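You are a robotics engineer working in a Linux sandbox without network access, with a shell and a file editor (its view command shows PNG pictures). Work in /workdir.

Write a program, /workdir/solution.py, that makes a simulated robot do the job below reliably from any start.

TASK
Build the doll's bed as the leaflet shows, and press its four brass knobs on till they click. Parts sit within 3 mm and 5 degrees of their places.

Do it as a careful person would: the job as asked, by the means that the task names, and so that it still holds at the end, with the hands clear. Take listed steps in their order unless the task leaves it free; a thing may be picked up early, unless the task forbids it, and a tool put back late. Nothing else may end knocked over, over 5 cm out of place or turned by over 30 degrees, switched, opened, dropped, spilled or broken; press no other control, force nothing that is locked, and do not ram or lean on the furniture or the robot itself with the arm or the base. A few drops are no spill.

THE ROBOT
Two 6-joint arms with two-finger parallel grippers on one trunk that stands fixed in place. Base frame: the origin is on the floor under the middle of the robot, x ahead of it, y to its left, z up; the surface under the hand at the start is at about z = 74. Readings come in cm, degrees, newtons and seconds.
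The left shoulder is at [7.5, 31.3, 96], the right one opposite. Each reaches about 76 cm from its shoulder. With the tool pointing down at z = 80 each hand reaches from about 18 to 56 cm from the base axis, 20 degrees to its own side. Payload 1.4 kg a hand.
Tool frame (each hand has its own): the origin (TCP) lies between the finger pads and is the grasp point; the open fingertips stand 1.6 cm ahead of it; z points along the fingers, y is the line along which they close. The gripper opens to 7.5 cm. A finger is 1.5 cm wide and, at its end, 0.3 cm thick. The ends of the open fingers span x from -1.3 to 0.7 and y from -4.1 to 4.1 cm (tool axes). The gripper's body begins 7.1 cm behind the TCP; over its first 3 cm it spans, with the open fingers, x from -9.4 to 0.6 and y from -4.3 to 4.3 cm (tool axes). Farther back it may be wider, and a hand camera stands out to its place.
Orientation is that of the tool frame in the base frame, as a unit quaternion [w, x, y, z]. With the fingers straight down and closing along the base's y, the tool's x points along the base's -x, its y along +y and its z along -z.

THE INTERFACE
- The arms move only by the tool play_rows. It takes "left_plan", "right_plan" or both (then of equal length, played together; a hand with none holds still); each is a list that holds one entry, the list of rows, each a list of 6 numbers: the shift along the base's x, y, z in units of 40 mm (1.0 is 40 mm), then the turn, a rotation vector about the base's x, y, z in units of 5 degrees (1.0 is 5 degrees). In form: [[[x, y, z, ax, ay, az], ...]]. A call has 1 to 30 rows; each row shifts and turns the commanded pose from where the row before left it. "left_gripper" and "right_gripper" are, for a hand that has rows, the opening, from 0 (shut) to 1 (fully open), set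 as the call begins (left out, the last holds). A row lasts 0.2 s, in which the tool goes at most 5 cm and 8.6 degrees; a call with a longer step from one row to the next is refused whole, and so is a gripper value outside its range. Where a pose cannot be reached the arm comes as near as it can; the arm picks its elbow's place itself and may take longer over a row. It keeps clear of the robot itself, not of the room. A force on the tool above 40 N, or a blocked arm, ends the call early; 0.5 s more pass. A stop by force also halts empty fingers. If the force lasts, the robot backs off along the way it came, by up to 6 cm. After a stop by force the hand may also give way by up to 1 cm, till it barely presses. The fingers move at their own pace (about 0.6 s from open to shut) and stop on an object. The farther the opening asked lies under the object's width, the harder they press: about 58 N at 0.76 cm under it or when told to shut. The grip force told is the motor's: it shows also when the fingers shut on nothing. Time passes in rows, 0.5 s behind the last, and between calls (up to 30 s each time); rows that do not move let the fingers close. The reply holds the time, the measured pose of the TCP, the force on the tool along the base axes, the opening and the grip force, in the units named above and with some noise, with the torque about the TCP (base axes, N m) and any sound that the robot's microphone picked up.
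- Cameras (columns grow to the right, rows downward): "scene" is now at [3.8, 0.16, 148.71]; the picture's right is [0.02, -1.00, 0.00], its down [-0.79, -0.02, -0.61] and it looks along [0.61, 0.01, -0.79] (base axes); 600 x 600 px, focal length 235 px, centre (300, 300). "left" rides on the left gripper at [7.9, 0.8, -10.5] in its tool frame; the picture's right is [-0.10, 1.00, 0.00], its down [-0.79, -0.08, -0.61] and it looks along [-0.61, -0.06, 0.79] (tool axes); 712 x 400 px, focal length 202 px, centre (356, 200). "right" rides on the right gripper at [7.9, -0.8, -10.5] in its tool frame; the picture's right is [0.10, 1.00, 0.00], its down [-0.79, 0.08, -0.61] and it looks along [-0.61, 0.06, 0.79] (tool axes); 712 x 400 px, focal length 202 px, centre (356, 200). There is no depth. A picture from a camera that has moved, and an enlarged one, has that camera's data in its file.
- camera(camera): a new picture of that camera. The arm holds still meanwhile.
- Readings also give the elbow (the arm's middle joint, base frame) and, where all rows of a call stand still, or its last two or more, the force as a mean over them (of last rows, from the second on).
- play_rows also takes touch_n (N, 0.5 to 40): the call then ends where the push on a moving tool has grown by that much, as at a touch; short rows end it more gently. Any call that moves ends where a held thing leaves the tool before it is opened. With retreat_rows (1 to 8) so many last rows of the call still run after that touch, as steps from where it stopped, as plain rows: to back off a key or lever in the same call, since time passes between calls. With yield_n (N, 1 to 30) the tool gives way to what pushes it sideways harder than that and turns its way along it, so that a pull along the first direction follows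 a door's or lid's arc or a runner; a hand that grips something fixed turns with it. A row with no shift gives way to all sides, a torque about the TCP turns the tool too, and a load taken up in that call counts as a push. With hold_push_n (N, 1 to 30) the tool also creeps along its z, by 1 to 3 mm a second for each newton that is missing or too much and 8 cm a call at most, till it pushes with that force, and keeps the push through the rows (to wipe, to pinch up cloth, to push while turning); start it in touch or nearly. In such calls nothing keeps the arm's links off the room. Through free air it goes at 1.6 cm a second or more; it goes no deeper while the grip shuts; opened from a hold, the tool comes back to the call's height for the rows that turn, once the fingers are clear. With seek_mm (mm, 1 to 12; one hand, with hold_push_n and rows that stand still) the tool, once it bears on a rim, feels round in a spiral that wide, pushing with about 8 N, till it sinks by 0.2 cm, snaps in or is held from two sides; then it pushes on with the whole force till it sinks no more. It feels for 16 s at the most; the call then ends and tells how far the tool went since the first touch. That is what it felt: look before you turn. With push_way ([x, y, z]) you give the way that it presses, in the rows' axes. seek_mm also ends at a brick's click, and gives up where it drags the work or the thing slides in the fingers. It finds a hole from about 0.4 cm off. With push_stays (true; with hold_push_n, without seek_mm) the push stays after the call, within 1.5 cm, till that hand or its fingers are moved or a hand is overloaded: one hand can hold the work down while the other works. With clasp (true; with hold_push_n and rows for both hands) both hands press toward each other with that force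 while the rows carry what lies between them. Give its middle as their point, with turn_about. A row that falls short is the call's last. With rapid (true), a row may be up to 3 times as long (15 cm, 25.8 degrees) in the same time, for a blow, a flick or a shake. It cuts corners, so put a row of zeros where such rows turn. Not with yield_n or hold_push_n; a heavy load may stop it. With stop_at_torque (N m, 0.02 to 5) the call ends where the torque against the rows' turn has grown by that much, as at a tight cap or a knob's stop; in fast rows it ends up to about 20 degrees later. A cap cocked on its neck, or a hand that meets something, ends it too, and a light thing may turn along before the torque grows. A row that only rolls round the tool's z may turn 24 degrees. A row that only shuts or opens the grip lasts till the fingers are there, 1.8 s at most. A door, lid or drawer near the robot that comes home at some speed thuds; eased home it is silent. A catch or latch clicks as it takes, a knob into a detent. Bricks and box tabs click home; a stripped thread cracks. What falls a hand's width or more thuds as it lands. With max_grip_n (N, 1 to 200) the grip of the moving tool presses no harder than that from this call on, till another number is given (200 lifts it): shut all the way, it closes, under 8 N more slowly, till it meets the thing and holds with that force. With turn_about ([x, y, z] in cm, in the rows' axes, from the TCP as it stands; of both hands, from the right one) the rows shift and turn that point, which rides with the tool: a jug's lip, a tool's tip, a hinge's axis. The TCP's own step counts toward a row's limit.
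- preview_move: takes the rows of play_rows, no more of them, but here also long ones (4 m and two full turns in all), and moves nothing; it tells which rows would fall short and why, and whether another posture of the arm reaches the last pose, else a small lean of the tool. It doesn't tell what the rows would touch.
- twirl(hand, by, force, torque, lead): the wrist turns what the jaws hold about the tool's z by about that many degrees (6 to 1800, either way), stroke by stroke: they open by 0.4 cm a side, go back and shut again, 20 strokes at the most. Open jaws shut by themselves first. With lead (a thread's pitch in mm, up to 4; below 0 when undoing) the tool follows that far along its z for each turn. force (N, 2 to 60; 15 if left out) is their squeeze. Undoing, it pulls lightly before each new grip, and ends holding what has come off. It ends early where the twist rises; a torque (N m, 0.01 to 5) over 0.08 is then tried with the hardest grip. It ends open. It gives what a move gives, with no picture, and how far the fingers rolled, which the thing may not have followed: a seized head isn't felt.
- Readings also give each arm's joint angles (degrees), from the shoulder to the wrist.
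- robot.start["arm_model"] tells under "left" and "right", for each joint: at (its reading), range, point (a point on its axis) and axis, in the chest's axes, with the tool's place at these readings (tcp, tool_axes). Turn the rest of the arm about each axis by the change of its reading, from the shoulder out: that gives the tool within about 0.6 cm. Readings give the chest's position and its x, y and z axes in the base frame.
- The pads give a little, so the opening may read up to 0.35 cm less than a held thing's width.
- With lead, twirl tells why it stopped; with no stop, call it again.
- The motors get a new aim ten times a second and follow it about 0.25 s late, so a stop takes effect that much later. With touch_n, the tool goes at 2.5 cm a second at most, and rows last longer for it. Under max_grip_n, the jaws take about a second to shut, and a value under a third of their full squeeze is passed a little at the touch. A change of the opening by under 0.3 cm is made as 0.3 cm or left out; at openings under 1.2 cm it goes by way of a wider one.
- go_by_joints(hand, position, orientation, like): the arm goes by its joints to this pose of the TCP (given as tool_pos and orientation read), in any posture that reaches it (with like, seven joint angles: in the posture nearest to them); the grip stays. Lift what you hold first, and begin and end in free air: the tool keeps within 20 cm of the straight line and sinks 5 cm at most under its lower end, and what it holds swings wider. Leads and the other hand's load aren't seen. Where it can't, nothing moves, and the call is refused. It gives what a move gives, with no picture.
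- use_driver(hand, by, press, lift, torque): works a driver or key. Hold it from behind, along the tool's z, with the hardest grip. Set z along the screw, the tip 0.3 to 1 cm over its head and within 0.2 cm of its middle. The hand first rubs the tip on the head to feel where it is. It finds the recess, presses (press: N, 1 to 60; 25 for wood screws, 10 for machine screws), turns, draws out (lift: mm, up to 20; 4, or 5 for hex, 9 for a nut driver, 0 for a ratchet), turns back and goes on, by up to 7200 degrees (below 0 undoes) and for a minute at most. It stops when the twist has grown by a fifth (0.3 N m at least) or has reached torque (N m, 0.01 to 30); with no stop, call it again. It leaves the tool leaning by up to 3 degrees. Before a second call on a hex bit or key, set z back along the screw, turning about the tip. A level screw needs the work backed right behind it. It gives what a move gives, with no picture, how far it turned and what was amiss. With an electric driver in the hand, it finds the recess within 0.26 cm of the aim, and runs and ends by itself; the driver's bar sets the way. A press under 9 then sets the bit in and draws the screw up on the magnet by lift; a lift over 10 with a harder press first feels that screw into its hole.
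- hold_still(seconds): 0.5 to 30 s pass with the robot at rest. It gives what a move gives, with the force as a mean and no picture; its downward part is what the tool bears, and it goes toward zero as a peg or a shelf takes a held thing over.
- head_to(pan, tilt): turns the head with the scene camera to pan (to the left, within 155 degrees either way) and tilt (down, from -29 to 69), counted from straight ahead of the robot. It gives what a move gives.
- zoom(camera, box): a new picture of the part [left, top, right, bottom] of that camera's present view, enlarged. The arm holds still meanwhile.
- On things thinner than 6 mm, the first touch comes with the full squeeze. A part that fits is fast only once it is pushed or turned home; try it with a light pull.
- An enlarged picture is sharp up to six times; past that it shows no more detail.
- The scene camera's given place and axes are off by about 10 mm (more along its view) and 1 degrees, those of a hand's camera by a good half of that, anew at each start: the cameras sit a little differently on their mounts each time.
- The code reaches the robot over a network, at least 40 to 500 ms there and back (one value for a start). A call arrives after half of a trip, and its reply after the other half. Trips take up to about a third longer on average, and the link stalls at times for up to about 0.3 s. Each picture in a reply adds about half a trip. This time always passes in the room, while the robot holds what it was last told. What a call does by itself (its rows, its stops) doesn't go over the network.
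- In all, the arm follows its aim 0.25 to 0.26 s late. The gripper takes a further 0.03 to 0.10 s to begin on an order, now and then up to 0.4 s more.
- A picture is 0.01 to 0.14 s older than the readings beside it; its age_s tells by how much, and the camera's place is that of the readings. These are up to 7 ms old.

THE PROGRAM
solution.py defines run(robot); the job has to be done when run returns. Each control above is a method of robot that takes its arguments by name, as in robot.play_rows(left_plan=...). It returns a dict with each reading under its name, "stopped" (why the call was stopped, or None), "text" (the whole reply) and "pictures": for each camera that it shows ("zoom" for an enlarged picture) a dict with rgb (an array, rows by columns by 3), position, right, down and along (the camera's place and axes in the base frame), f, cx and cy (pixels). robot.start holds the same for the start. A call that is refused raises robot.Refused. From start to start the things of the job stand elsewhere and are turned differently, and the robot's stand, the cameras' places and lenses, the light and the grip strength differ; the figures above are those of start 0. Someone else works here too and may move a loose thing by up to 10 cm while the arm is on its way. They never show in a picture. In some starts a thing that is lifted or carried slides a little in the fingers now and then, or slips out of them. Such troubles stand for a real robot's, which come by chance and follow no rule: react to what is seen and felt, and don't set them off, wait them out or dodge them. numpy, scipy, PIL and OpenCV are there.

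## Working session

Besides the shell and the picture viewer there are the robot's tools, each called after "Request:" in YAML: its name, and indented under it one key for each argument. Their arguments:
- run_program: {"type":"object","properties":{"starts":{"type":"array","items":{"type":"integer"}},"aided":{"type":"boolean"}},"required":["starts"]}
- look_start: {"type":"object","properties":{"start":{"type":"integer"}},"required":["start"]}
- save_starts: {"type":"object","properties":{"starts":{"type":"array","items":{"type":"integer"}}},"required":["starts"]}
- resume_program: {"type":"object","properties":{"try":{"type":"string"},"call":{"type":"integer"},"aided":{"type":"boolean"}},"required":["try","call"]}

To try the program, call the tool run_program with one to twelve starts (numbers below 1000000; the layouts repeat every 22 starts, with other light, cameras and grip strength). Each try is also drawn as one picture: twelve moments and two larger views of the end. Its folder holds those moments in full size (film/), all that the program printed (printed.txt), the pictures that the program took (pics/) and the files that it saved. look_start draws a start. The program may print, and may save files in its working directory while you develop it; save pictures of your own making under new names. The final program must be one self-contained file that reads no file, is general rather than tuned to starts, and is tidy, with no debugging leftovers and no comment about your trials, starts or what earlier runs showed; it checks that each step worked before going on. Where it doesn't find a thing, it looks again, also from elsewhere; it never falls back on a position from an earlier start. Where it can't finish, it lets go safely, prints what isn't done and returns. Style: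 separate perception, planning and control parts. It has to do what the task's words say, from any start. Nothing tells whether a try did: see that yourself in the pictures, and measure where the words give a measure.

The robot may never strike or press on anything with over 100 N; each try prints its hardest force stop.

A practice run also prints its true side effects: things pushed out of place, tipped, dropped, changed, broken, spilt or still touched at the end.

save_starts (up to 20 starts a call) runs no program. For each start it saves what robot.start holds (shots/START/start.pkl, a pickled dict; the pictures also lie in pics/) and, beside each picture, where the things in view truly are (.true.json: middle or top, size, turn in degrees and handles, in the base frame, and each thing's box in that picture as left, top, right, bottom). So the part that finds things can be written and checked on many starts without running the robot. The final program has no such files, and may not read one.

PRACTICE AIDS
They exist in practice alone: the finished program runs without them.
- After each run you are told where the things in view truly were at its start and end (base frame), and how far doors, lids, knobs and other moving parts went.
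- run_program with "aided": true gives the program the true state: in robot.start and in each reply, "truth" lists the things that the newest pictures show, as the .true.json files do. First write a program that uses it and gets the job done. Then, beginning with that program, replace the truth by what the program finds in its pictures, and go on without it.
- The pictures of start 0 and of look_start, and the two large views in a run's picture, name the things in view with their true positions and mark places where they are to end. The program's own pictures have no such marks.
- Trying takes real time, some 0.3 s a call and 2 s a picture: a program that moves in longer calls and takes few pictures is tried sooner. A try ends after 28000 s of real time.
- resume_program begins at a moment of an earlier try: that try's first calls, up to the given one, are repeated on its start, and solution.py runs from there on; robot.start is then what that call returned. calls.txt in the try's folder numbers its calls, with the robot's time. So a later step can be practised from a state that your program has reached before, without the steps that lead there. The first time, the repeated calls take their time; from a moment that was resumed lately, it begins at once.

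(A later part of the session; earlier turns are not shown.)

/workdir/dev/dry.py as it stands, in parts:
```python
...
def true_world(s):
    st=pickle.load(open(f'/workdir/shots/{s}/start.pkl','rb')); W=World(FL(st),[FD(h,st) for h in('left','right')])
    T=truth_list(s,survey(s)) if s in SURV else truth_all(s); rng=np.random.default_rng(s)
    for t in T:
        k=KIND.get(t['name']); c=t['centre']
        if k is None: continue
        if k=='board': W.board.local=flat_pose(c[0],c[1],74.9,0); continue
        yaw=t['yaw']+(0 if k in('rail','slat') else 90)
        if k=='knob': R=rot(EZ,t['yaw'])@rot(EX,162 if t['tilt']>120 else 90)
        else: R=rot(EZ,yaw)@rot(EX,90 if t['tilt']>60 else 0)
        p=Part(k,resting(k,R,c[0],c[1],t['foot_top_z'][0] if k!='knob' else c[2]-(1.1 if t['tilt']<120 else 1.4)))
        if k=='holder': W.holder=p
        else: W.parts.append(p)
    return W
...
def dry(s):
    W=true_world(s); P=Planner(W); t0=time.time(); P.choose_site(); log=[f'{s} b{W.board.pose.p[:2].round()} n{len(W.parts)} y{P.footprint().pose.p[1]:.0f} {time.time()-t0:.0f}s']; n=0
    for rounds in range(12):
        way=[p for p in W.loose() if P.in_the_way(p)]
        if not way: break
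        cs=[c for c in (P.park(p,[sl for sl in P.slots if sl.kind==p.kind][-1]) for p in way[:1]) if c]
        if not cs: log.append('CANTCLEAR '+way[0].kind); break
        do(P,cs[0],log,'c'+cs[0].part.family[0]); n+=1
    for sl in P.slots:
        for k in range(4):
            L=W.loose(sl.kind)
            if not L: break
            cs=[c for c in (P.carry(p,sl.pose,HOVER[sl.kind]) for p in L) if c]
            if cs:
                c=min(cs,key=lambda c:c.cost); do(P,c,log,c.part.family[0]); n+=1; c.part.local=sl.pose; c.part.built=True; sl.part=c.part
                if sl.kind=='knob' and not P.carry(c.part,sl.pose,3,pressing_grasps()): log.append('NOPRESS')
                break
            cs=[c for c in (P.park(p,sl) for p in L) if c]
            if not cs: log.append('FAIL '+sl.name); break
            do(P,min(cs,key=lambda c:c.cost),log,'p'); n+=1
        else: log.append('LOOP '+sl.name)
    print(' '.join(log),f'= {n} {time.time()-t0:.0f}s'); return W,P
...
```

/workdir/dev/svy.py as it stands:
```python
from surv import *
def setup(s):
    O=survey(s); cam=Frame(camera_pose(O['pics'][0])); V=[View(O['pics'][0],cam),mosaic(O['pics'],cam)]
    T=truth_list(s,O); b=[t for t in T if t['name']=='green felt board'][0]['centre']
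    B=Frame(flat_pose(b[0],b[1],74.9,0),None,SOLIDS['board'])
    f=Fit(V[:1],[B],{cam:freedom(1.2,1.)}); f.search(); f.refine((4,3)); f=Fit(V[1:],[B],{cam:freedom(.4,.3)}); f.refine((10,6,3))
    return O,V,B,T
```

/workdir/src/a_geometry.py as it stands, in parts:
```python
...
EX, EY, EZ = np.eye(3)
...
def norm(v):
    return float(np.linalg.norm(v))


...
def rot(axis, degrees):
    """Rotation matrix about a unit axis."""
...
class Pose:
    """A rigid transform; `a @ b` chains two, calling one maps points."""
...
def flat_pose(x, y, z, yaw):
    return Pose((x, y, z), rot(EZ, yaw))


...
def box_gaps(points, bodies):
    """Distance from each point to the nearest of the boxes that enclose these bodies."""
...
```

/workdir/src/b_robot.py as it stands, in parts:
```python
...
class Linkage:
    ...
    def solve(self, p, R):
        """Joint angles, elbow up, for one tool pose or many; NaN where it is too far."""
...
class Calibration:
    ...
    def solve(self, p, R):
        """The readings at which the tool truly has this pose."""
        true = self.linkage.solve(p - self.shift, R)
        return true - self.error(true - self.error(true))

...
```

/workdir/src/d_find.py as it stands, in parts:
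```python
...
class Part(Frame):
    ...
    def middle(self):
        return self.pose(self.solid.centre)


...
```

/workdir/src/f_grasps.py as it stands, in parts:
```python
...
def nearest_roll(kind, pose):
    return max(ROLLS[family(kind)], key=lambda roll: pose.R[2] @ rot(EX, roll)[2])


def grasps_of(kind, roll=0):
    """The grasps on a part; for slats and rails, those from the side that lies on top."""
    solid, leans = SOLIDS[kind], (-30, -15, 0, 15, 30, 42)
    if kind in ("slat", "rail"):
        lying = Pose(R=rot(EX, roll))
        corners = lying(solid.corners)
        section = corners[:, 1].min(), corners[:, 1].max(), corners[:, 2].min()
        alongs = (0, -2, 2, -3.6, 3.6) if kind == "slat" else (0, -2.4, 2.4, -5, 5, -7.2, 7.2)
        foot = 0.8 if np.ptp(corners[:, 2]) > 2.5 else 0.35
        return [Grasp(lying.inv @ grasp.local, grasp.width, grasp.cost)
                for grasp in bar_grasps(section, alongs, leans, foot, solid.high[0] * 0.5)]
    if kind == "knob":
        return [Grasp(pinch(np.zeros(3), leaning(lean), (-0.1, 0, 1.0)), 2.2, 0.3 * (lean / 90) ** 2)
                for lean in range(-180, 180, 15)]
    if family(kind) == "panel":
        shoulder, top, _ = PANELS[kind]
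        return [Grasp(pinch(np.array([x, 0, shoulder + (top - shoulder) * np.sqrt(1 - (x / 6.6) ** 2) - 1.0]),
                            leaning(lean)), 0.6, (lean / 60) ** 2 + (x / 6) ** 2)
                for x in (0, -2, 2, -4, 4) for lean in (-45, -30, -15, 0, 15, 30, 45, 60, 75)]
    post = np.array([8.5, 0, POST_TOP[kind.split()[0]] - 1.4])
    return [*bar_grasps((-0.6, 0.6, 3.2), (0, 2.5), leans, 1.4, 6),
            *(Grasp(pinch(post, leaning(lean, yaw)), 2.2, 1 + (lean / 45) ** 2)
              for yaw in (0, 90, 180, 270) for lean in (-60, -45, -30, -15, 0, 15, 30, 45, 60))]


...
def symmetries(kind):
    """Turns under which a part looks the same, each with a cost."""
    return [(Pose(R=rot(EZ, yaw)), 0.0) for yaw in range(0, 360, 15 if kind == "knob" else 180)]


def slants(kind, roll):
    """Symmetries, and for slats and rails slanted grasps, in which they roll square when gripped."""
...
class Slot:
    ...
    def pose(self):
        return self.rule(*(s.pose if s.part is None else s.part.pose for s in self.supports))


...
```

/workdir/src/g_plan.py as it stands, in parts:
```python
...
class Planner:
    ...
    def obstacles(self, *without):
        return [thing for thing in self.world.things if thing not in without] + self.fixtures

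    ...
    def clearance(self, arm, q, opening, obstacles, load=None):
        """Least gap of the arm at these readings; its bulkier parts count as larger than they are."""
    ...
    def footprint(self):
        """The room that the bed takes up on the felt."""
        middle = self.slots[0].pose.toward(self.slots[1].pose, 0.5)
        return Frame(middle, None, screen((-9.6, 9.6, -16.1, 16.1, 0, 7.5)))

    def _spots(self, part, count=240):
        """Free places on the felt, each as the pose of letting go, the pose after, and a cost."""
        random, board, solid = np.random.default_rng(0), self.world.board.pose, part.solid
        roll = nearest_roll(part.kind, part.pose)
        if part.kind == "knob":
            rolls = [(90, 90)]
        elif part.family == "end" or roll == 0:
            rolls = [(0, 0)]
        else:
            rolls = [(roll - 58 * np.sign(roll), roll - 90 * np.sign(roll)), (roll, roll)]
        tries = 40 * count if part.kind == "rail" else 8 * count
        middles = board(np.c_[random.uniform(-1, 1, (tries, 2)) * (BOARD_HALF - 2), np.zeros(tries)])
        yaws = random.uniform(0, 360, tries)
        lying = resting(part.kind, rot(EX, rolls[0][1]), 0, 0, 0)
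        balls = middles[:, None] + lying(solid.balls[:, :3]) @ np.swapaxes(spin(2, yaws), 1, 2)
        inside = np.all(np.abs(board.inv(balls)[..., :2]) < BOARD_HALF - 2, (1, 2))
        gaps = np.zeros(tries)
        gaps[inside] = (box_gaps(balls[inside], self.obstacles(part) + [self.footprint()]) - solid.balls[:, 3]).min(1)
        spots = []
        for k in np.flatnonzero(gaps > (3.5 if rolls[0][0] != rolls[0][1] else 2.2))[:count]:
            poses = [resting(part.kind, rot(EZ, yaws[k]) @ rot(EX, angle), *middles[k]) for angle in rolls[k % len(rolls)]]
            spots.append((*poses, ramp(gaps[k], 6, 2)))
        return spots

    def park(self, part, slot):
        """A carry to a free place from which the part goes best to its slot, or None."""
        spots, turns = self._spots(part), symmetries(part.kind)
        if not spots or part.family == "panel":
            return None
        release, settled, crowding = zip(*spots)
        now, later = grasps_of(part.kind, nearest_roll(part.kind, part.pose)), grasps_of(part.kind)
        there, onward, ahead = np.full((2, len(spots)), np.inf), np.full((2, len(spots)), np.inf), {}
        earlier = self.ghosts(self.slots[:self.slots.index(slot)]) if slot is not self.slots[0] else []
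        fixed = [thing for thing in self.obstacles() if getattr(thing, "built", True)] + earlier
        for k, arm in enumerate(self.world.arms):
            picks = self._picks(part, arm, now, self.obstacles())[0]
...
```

```bash
cd /workdir; python - <<'E'
s=open('src/f_grasps.py').read()
s=s.replace("post = np.array([8.5,","post = np.array([-8.5,")
s=s.replace('''    """Turns under which a part looks the same, each with a cost."""
    return [(Pose(R=rot(EZ, yaw)), 0.0) for yaw in range(0, 360, 15 if kind == "knob" else 180)]''','''    """Turns under which a part looks the same, each with a cost; the tall end best keeps its facing."""
    return [(Pose(R=rot(EZ, yaw)), 4.0 * (kind == "tall end" and yaw > 0))
            for yaw in range(0, 360, 15 if kind == "knob" else 180)]''')
s=s.replace("for lean in (-45, -30, -15, 0, 15, 30, 45, 60, 75)]","for lean in (-45, -30, -15, 0, 15, 30, 42, 52, 62, 72, 82)]")
open('src/f_grasps.py','w').write(s)
s=open('src/g_plan.py').read()
s=s.replace("def _spots(self, part, count=240):","def _spots(self, part, obstacles, count=240):")
s=s.replace("box_gaps(balls[inside], self.obstacles(part) + [self.footprint()])","box_gaps(balls[inside], obstacles)")
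s=s.replace('''    def park(self, part, slot):
        """A carry to a free place from which the part goes best to its slot, or None."""
        spots, turns = self._spots(part), symmetries(part.kind)
''','''    def park(self, part, slot, for_long=False):
        """A carry to a free place from which the part goes best to its slot, or None."""
        spots = self._spots(part, self.obstacles(part) + [self.footprint()] * for_long)
        turns = symmetries(part.kind)
''')
open('src/g_plan.py','w').write(s)
s=open('dev/dry.py').read()
s=s.replace("if sl.kind==p.kind][-1])","if sl.kind==p.kind][-1],True)")
s=s.replace("        if k=='holder'","        if k=='tall end': p.local=flat_pose(*p.pose.p,0)\n        if k=='holder'")
s=s.replace("log.append('FAIL '+sl.name)","log.append('FAIL '+sl.name+str([(p.pose.p[:2].round().tolist(),round(p.pose.yaw),round(p.pose.tilt)) for p in L]))")
open('dev/dry.py','w').write(s)
E
(python dev/dry.py 0 1 2 3 4 5 6 7 8 9 > /tmp/o1 &  python dev/dry.py 10 11 12 13 14 15 16 17 18 19 > /tmp/o2; wait); cat /tmp/o1 /tmp/o2
```

```text
0 b[49.  0.] n15 y-4 3s ckR2 ckR2 ckR3 eL2 eR2 pL2 rR1!ROUTE rL2 sL1 sL1 sL2 sL2 FAIL slat 5[([60.0, 45.0], -176, 90)] pR1 pR0 kR3 kR1 kR1 pR2 kR1 = 19 8s
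1 b[54. -5.] n15 y-5 3s ckR1 ckR24 eL2 eR1 pL3 rR2!ROUTE rL5 sL1 sL2 sL1 pL3 sR4 FAIL slat 5[([68.0, 29.0], 85, 0)] pR2 pR1 kR3 NOPRESS kR2 kR2 pR2 kR1 = 19 8s
2 b[54. -5.] n15 y-5 3s ckR3 ckR1 ckR2 ckR2 eL2 eR2 pL3 rR2!ROUTE rL5 sL1 sL2 sL1 pL4 sR4 sL3 pR2 pR1 pR2 kR2 NOPRESS kR1 pR2 kR1 kR1 = 23 11s
3 b[54.  5.] n15 y1 3s csL2 CANTCLEAR slat eL2 eR3 pL3 rR2!ROUTE rL2 sL1 sL1 sL1 sL8 FAIL slat 5[([56.0, 10.0], 153, 0)] pR3 pR1 pR1 kR2 pR1 kR1 FAIL near knob of the tall end[([45.0, -11.0], 76, 90), ([38.0, -8.0], -92, 90)] FAIL near knob of the short end[([45.0, -11.0], 76, 90), ([38.0, -8.0], -92, 90)] = 16 9s
4 b[ 49. -10.] n15 y-10 3s csL2 ckR2 eL2 eR1 rR2!ROUTE rL3 sL1 sL2 sL1 pL2 sR1 sL3 pR1 pR0 pR1 kR2 kR3 pR3 kR2 pR4 kR1 = 21 10s
5 b[49. 15.] n15 y9 2s csL7 ckR2 ckL20 eL1 eL2 rL1!ROUTE rL1 sL0 sL1 sL1 sL1 sL4 FAIL tall panel[([48.0, -21.0], 0, 0)] pR4 kL1 kR1 kL2 kR1 = 17 7s
6 b[49.  5.] n15 y1 2s csR8 ckR6 ckR21 eL1 eR2 rL2 rL5 sL0 sR1 sL1 sL1 sL1 pR2 pR0 kR3 kR3 pR1 kR1 FAIL near knob of the short end[([30.0, -32.0], 127, 90)] = 18 7s
7 b[49.  0.] n15 y0 3s CANTCLEAR rail eL2 eR1 rL3!ROUTE pL8 rL2 sL0 sL1 sL3 sL7 pR8 sR1 pR2 pR0 pR2 kR2 kR5 FAIL near knob of the tall end[([29.0, -21.0], 12, 90), ([37.0, -14.0], -150, 90)] FAIL near knob of the short end[([29.0, -21.0], 12, 90), ([37.0, -14.0], -150, 90)] = 16 8s
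8 b[ 49. -20.] n14 y0 2s crR2 crR5 csR2 csL5 csL18 CANTCLEAR knob eR3 eR1 rR1!ROUTE rR1 sR1 sL2 sL2 sL4 FAIL slat 5[([56.0, 9.0], -85, 0)] pR2 pR1 kR3 kR1 FAIL near knob of the tall end[([30.0, -21.0], 100, 90)] FAIL near knob of the short end[([30.0, -21.0], 100, 90)] = 17 9s
9 b[54.  5.] n15 y1 3s csR6 ckL5 ckR2 eL2 eR2 pL3 rR2!ROUTE rL2 sL1 sR1 sL1 sL2 sL3 pR3 pR1 kL2 kR3 pR1 kR1 pR3 kR1 = 21 9s
10 b[ 49. -10.] n15 y-10 3s ckR4 CANTCLEAR knob eL2 eR1 rR2!ROUTE rL3 sL1 sL2 sL1 pL5 sR1 pL18 pL18 pL18 pL18 LOOP slat 5 pR1 pR0 kR2 pR3 kR1 pR4 kR1 FAIL near knob of the short end[([30.0, -15.0], 115, 90)] = 21 10s
11 b[49. 10.] n15 y2 2s ckL23 ckL2 ckR3 ckR2 eL1 eR3 rL2 rL1 sL1 sL1 sL1 sL1 sL6 FAIL tall panel[([48.0, -26.0], 0, 0)] FAIL short panel[([48.0, -21.0], 0, 0)] kL1 kR1 kR2 pL1 kL1 = 18 7s
12 b[54. -5.] n15 y-5 3s csL3 CANTCLEAR knob eL2 eR1 pL4 rR2!ROUTE rL5 sL1 sL2 sL1 pL4 sR4 sL7 pR2 pR1 kR2!ROUTE NOPRESS kR1 FAIL near knob of the tall end[([57.0, -3.0], -26, 90), ([57.0, -16.0], -13, 90)] FAIL near knob of the short end[([57.0, -3.0], -26, 90), ([57.0, -16.0], -13, 90)] = 16 8s
13 b[ 49. -10.] n15 y-12 2s csR5 ckR3 ckR5 ckL4 eL2 eR1 rR2!ROUTE rL3 sR0 sR2 sL1 pL2 sR1 sL4 pR1 pR0 kL2 NOPRESS kR1 pR2 kR1 pR3 kR2 = 22 10s
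14 b[54. 10.] n15 y6 2s csL19 csL21 csL21 csL21 csL21 csL21 csL21 csL21 csL21 csL21 csL21 csL21 eL2 eR2 rL2!ROUTE rL2 sL1 sL1 sL1 sL3 FAIL slat 5[([65.0, 6.0], -46, 0)] FAIL tall panel[([54.0, -26.0], 0, 0)] pR4 pR20 kR2 pR2 kR2 FAIL near knob of the tall end[([42.0, 1.0], 167, 90), ([42.0, -9.0], 110, 90)] FAIL near knob of the short end[([42.0, 1.0], 167, 90), ([42.0, -9.0], 110, 90)] = 25 10s
15 b[ 49. -10.] n15 y4 2s CANTCLEAR rail eL2 eR1 rR2!ROUTE pR6 rR0 sL1 sL1 sL5!ROUTE sL7 FAIL slat 5[([47.0, -2.0], -176, 0)] FAIL tall panel[([48.0, -46.0], 0, 0)] pR5 kR2 kR2 kR2 kR1 = 14 6s
16 b[ 49. -20.] n14 y-26 2s crR3 ckR1 ckR1 eR2 eR1 rR1!ROUTE rR1 sR1 sR1 sR2 pL2 sR1 pL7 sR1 pR1 pR1 kR1 kR3 pL3 kL1 = 20 7s
17 b[54.  0.] n15 y-2 3s ckR2 ckR2 eL2 eR2 pL3 rR2!ROUTE rL2 sL1 sL1 sL1 sL3 sL3 pR2 pR0 pR21 pR3 kR3 kR2 kL2 pR1 kR1 = 21 11s
18 b[54.  5.] n15 y3 3s csL7 ckR1 ckR3 eL2 eR2 pL3 rR3!ROUTE rL2 sL1 sL1 sL1 sL2 sL7 pR4 pR1 kR3 kR2 kR1 pR3 kR0 = 20 8s
19 b[54.  5.] n15 y3 3s ckR1 ckR1 eL2 eR2 pL3 rR3!ROUTE pL4!ROUTE rL2 sL1 sL1 sL1 sL3 FAIL slat 5[([35.0, 44.0], -82, 0)] pR4 pR1 kR3 kR1 pR3 kR1 pR3 kR1 = 20 8s
```

```bash
cd /workdir; cat > dev/why.py <<'E'
from dry import *
def why(P,p,obs=None,n=2):
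    W=P.world; obs=obs or P.obstacles(); roll=nearest_roll(p.kind,p.pose); print(p.kind,p.pose.p.round(1),'yaw',round(p.pose.yaw),'roll',roll)
    for a in W.arms:
        rows=[]; near=[]
        for g in grasps_of(p.kind,roll):
            for t,c in slants(p.kind,roll):
                T=p.pose@t@g.local
                if T.R[2,2]>-.5: continue
                q=np.array([a.calibration.solve(T.p+EZ*h,T.R) for h in(0,P.LIFT)])
                room=np.nan_to_num(np.minimum(q-a.linkage.low,a.linkage.high-q)-P.JOINT_MARGIN,nan=-99).min(0)
                if room.min()>0: rows.append((P.clearance(a,q,g.width+1.1,obs).min(),c,q,g,T))
                else: near.append((room.min(),room.argmin()+1))
        print('  ',a.side,len(rows),'reachable; nearest miss',max(near,default=0))
        for gap,c,q,g,T in sorted(rows,key=lambda r:-r[0])[:n]:
            by=[(round(float(P.clearance(a,q,g.width+1.1,[o]).min()),2),getattr(o,'kind','fix')) for o in obs]
            print('      gap %.2f slant %.1f tilt %.0f'%(gap,c,180-T.tilt),q[0].round(),'floor %.2f'%P.clearance(a,q,g.width+1.1,[]).min(),min(by))
def at(W,x,y): return min(W.parts,key=lambda p:norm(p.middle[:2]-(x,y)))
E
cat > /tmp/d.py <<'E'
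import sys; sys.path.insert(0,'/workdir/dev')
from why import *
for s,x,y in((0,60,45),(1,68,29),(3,56,10),(6,30,-32),(8,56,9),(10,30,-15),(19,35,44),(7,51,-4),(12,57,-3)):
    W=true_world(s); P=Planner(W); print(s,end=' '); why(P,at(W,x,y))
E
python /tmp/d.py
```

```text
0 slat [60.  45.2 75. ] yaw -176 roll 90
   left 0 reachable; nearest miss (np.float64(-43.73271366352333), np.int64(6))
   right 0 reachable; nearest miss (np.float64(-99.0), np.int64(1))
1 slat [67.7 29.1 74.9] yaw 85 roll 0
   left 0 reachable; nearest miss (np.float64(-18.547166604663825), np.int64(3))
   right 0 reachable; nearest miss (np.float64(-99.0), np.int64(1))
3 slat [56.2 10.3 74.9] yaw 153 roll 0
   left 62 reachable; nearest miss (np.float64(-1.5989025987446297), np.int64(3))
      gap 0.55 slant 0.0 tilt 30 [-21.  57.  71.  22.   3.   5.] floor 0.55 (0.55, 'fix')
      gap 0.55 slant 0.0 tilt 30 [-21.  61.  63.  26.   3.   5.] floor 0.55 (0.55, 'fix')
   right 5 reachable; nearest miss (np.float64(-1.300132500620066), np.int64(3))
      gap 0.23 slant 3.3 tilt 46 [48. 71. 49. 29. 35. 73.] floor 0.23 (0.23, 'fix')
      gap 0.04 slant 3.3 tilt 46 [46. 72. 47. 29. 35. 71.] floor 0.23 (0.04, 'tall end')
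6 knob [ 29.7 -32.2  75.1] yaw 127 roll 90
   left 8 reachable; nearest miss (np.float64(-0.92416005663069), np.int64(3))
      gap -0.64 slant 0.0 tilt 52 [-68.  68.  68.  -6.  19.  79.] floor -0.64 (-0.64, 'fix')
      gap -2.40 slant 0.0 tilt 52 [-59.  77.  57.  -1.  26. -95.] floor -2.17 (-2.4, 'knob')
   right 47 reachable; nearest miss (np.float64(-0.17185228873550784), np.int64(4))
      gap -0.04 slant 0.0 tilt 0 [  1.  23. 135.  23.   0. -36.] floor 0.01 (-0.04, 'tall panel')
      gap -0.10 slant 0.0 tilt 21 [-13.  23. 135.  24. -21. -49.] floor -0.03 (-0.1, 'fix')
8 slat [53.6 17.6 74.9] yaw 75 roll 0
   left 173 reachable; nearest miss (np.float64(-1.0703888922510316), np.int64(3))
      gap 0.55 slant 0.0 tilt 42 [-9. 66. 55. 65. 42. 98.] floor 0.55 (0.55, 'fix')
      gap 0.55 slant 0.0 tilt 42 [ -27.   71.   45.   75.  -41. -106.] floor 0.55 (0.55, 'fix')
   right 5 reachable; nearest miss (np.float64(-6.48667396988224), np.int64(3))
      gap 0.38 slant 1.7 tilt 43 [ 42.  74.  43.  22. -15. -31.] floor 0.38 (0.38, 'fix')
      gap 0.38 slant 1.7 tilt 43 [ 41.  69.  53.  17. -15. -32.] floor 0.38 (0.38, 'fix')
10 knob [ 30.  -15.5  75.1] yaw 115 roll 90
   left 44 reachable; nearest miss (np.float64(-0.1298602886822522), np.int64(3))
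      gap 0.08 slant 0.0 tilt 21 [-61.  52.  81.  33.  16.  94.] floor 0.08 (0.08, 'fix')
      gap -0.30 slant 0.0 tilt 33 [-61.  45. 103.   3.  17.  94.] floor -0.30 (-0.3, 'fix')
   right 35 reachable; nearest miss (np.float64(-0.5129275612268458), np.int64(4))
      gap -0.57 slant 0.0 tilt 47 [  5.  35. 131.  13. -47. -13.] floor -0.57 (-0.57, 'fix')
      gap -0.75 slant 0.0 tilt 60 [  4.  56. 103.  53. -54. -37.] floor -0.75 (-0.75, 'fix')
19 slat [35.3 44.5 73.9] yaw -82 roll 0
   left 249 reachable; nearest miss (np.float64(-0.3601154279290881), np.int64(4))
      gap 0.13 slant 3.3 tilt 46 [ 16.  23. 147. -17. -39. -80.] floor 0.13 (0.13, 'fix')
      gap 0.13 slant 3.3 tilt 46 [ 20.  24. 147. -20. -37. -76.] floor 0.13 (0.13, 'fix')
   right 0 reachable; nearest miss (np.float64(-99.0), np.int64(1))
7 rail [51.3 -3.8 74.9] yaw -131 roll 0
   left 72 reachable; nearest miss (np.float64(-1.9664827724467244), np.int64(3))
      gap 0.26 slant 3.3 tilt 20 [-38.  59.  67.  34.   1.  93.] floor 0.78 (0.26, 'rail')
      gap 0.26 slant 3.3 tilt 20 [-33.  60.  65.  35.   3.  98.] floor 0.78 (0.26, 'rail')
   right 93 reachable; nearest miss (np.float64(-0.4352229716489546), np.int64(3))
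      gap 0.55 slant 0.0 tilt 15 [ 29.  57.  67.  42.  -5. -19.] floor 0.98 (0.55, 'rail')
      gap 0.55 slant 0.0 tilt 30 [ 30.  60.  63.  28.  -9. -17.] floor 1.00 (0.55, 'rail')
12 knob [57.5 -2.8 76. ] yaw -26 roll 90
   left 24 reachable; nearest miss (np.float64(-99.0), np.int64(1))
      gap -0.30 slant 0.0 tilt 33 [-33.  61.  67.  20.  11.  84.] floor 0.01 (-0.3, 'tall end')
      gap -1.08 slant 0.0 tilt 33 [-34.  63.  64.  25. -19. -97.] floor 0.01 (-1.08, 'tall end')
   right 12 reachable; nearest miss (np.float64(-8.260002727676692), np.int64(6))
      gap -1.08 slant 0.0 tilt 47 [ 18.  68.  55.  29. -39. -29.] floor 0.01 (-1.08, 'short end')
      gap -1.08 slant 0.0 tilt 33 [ 36.  65.  60.  27.  18. -37.] floor 0.01 (-1.08, 'tall end')
```

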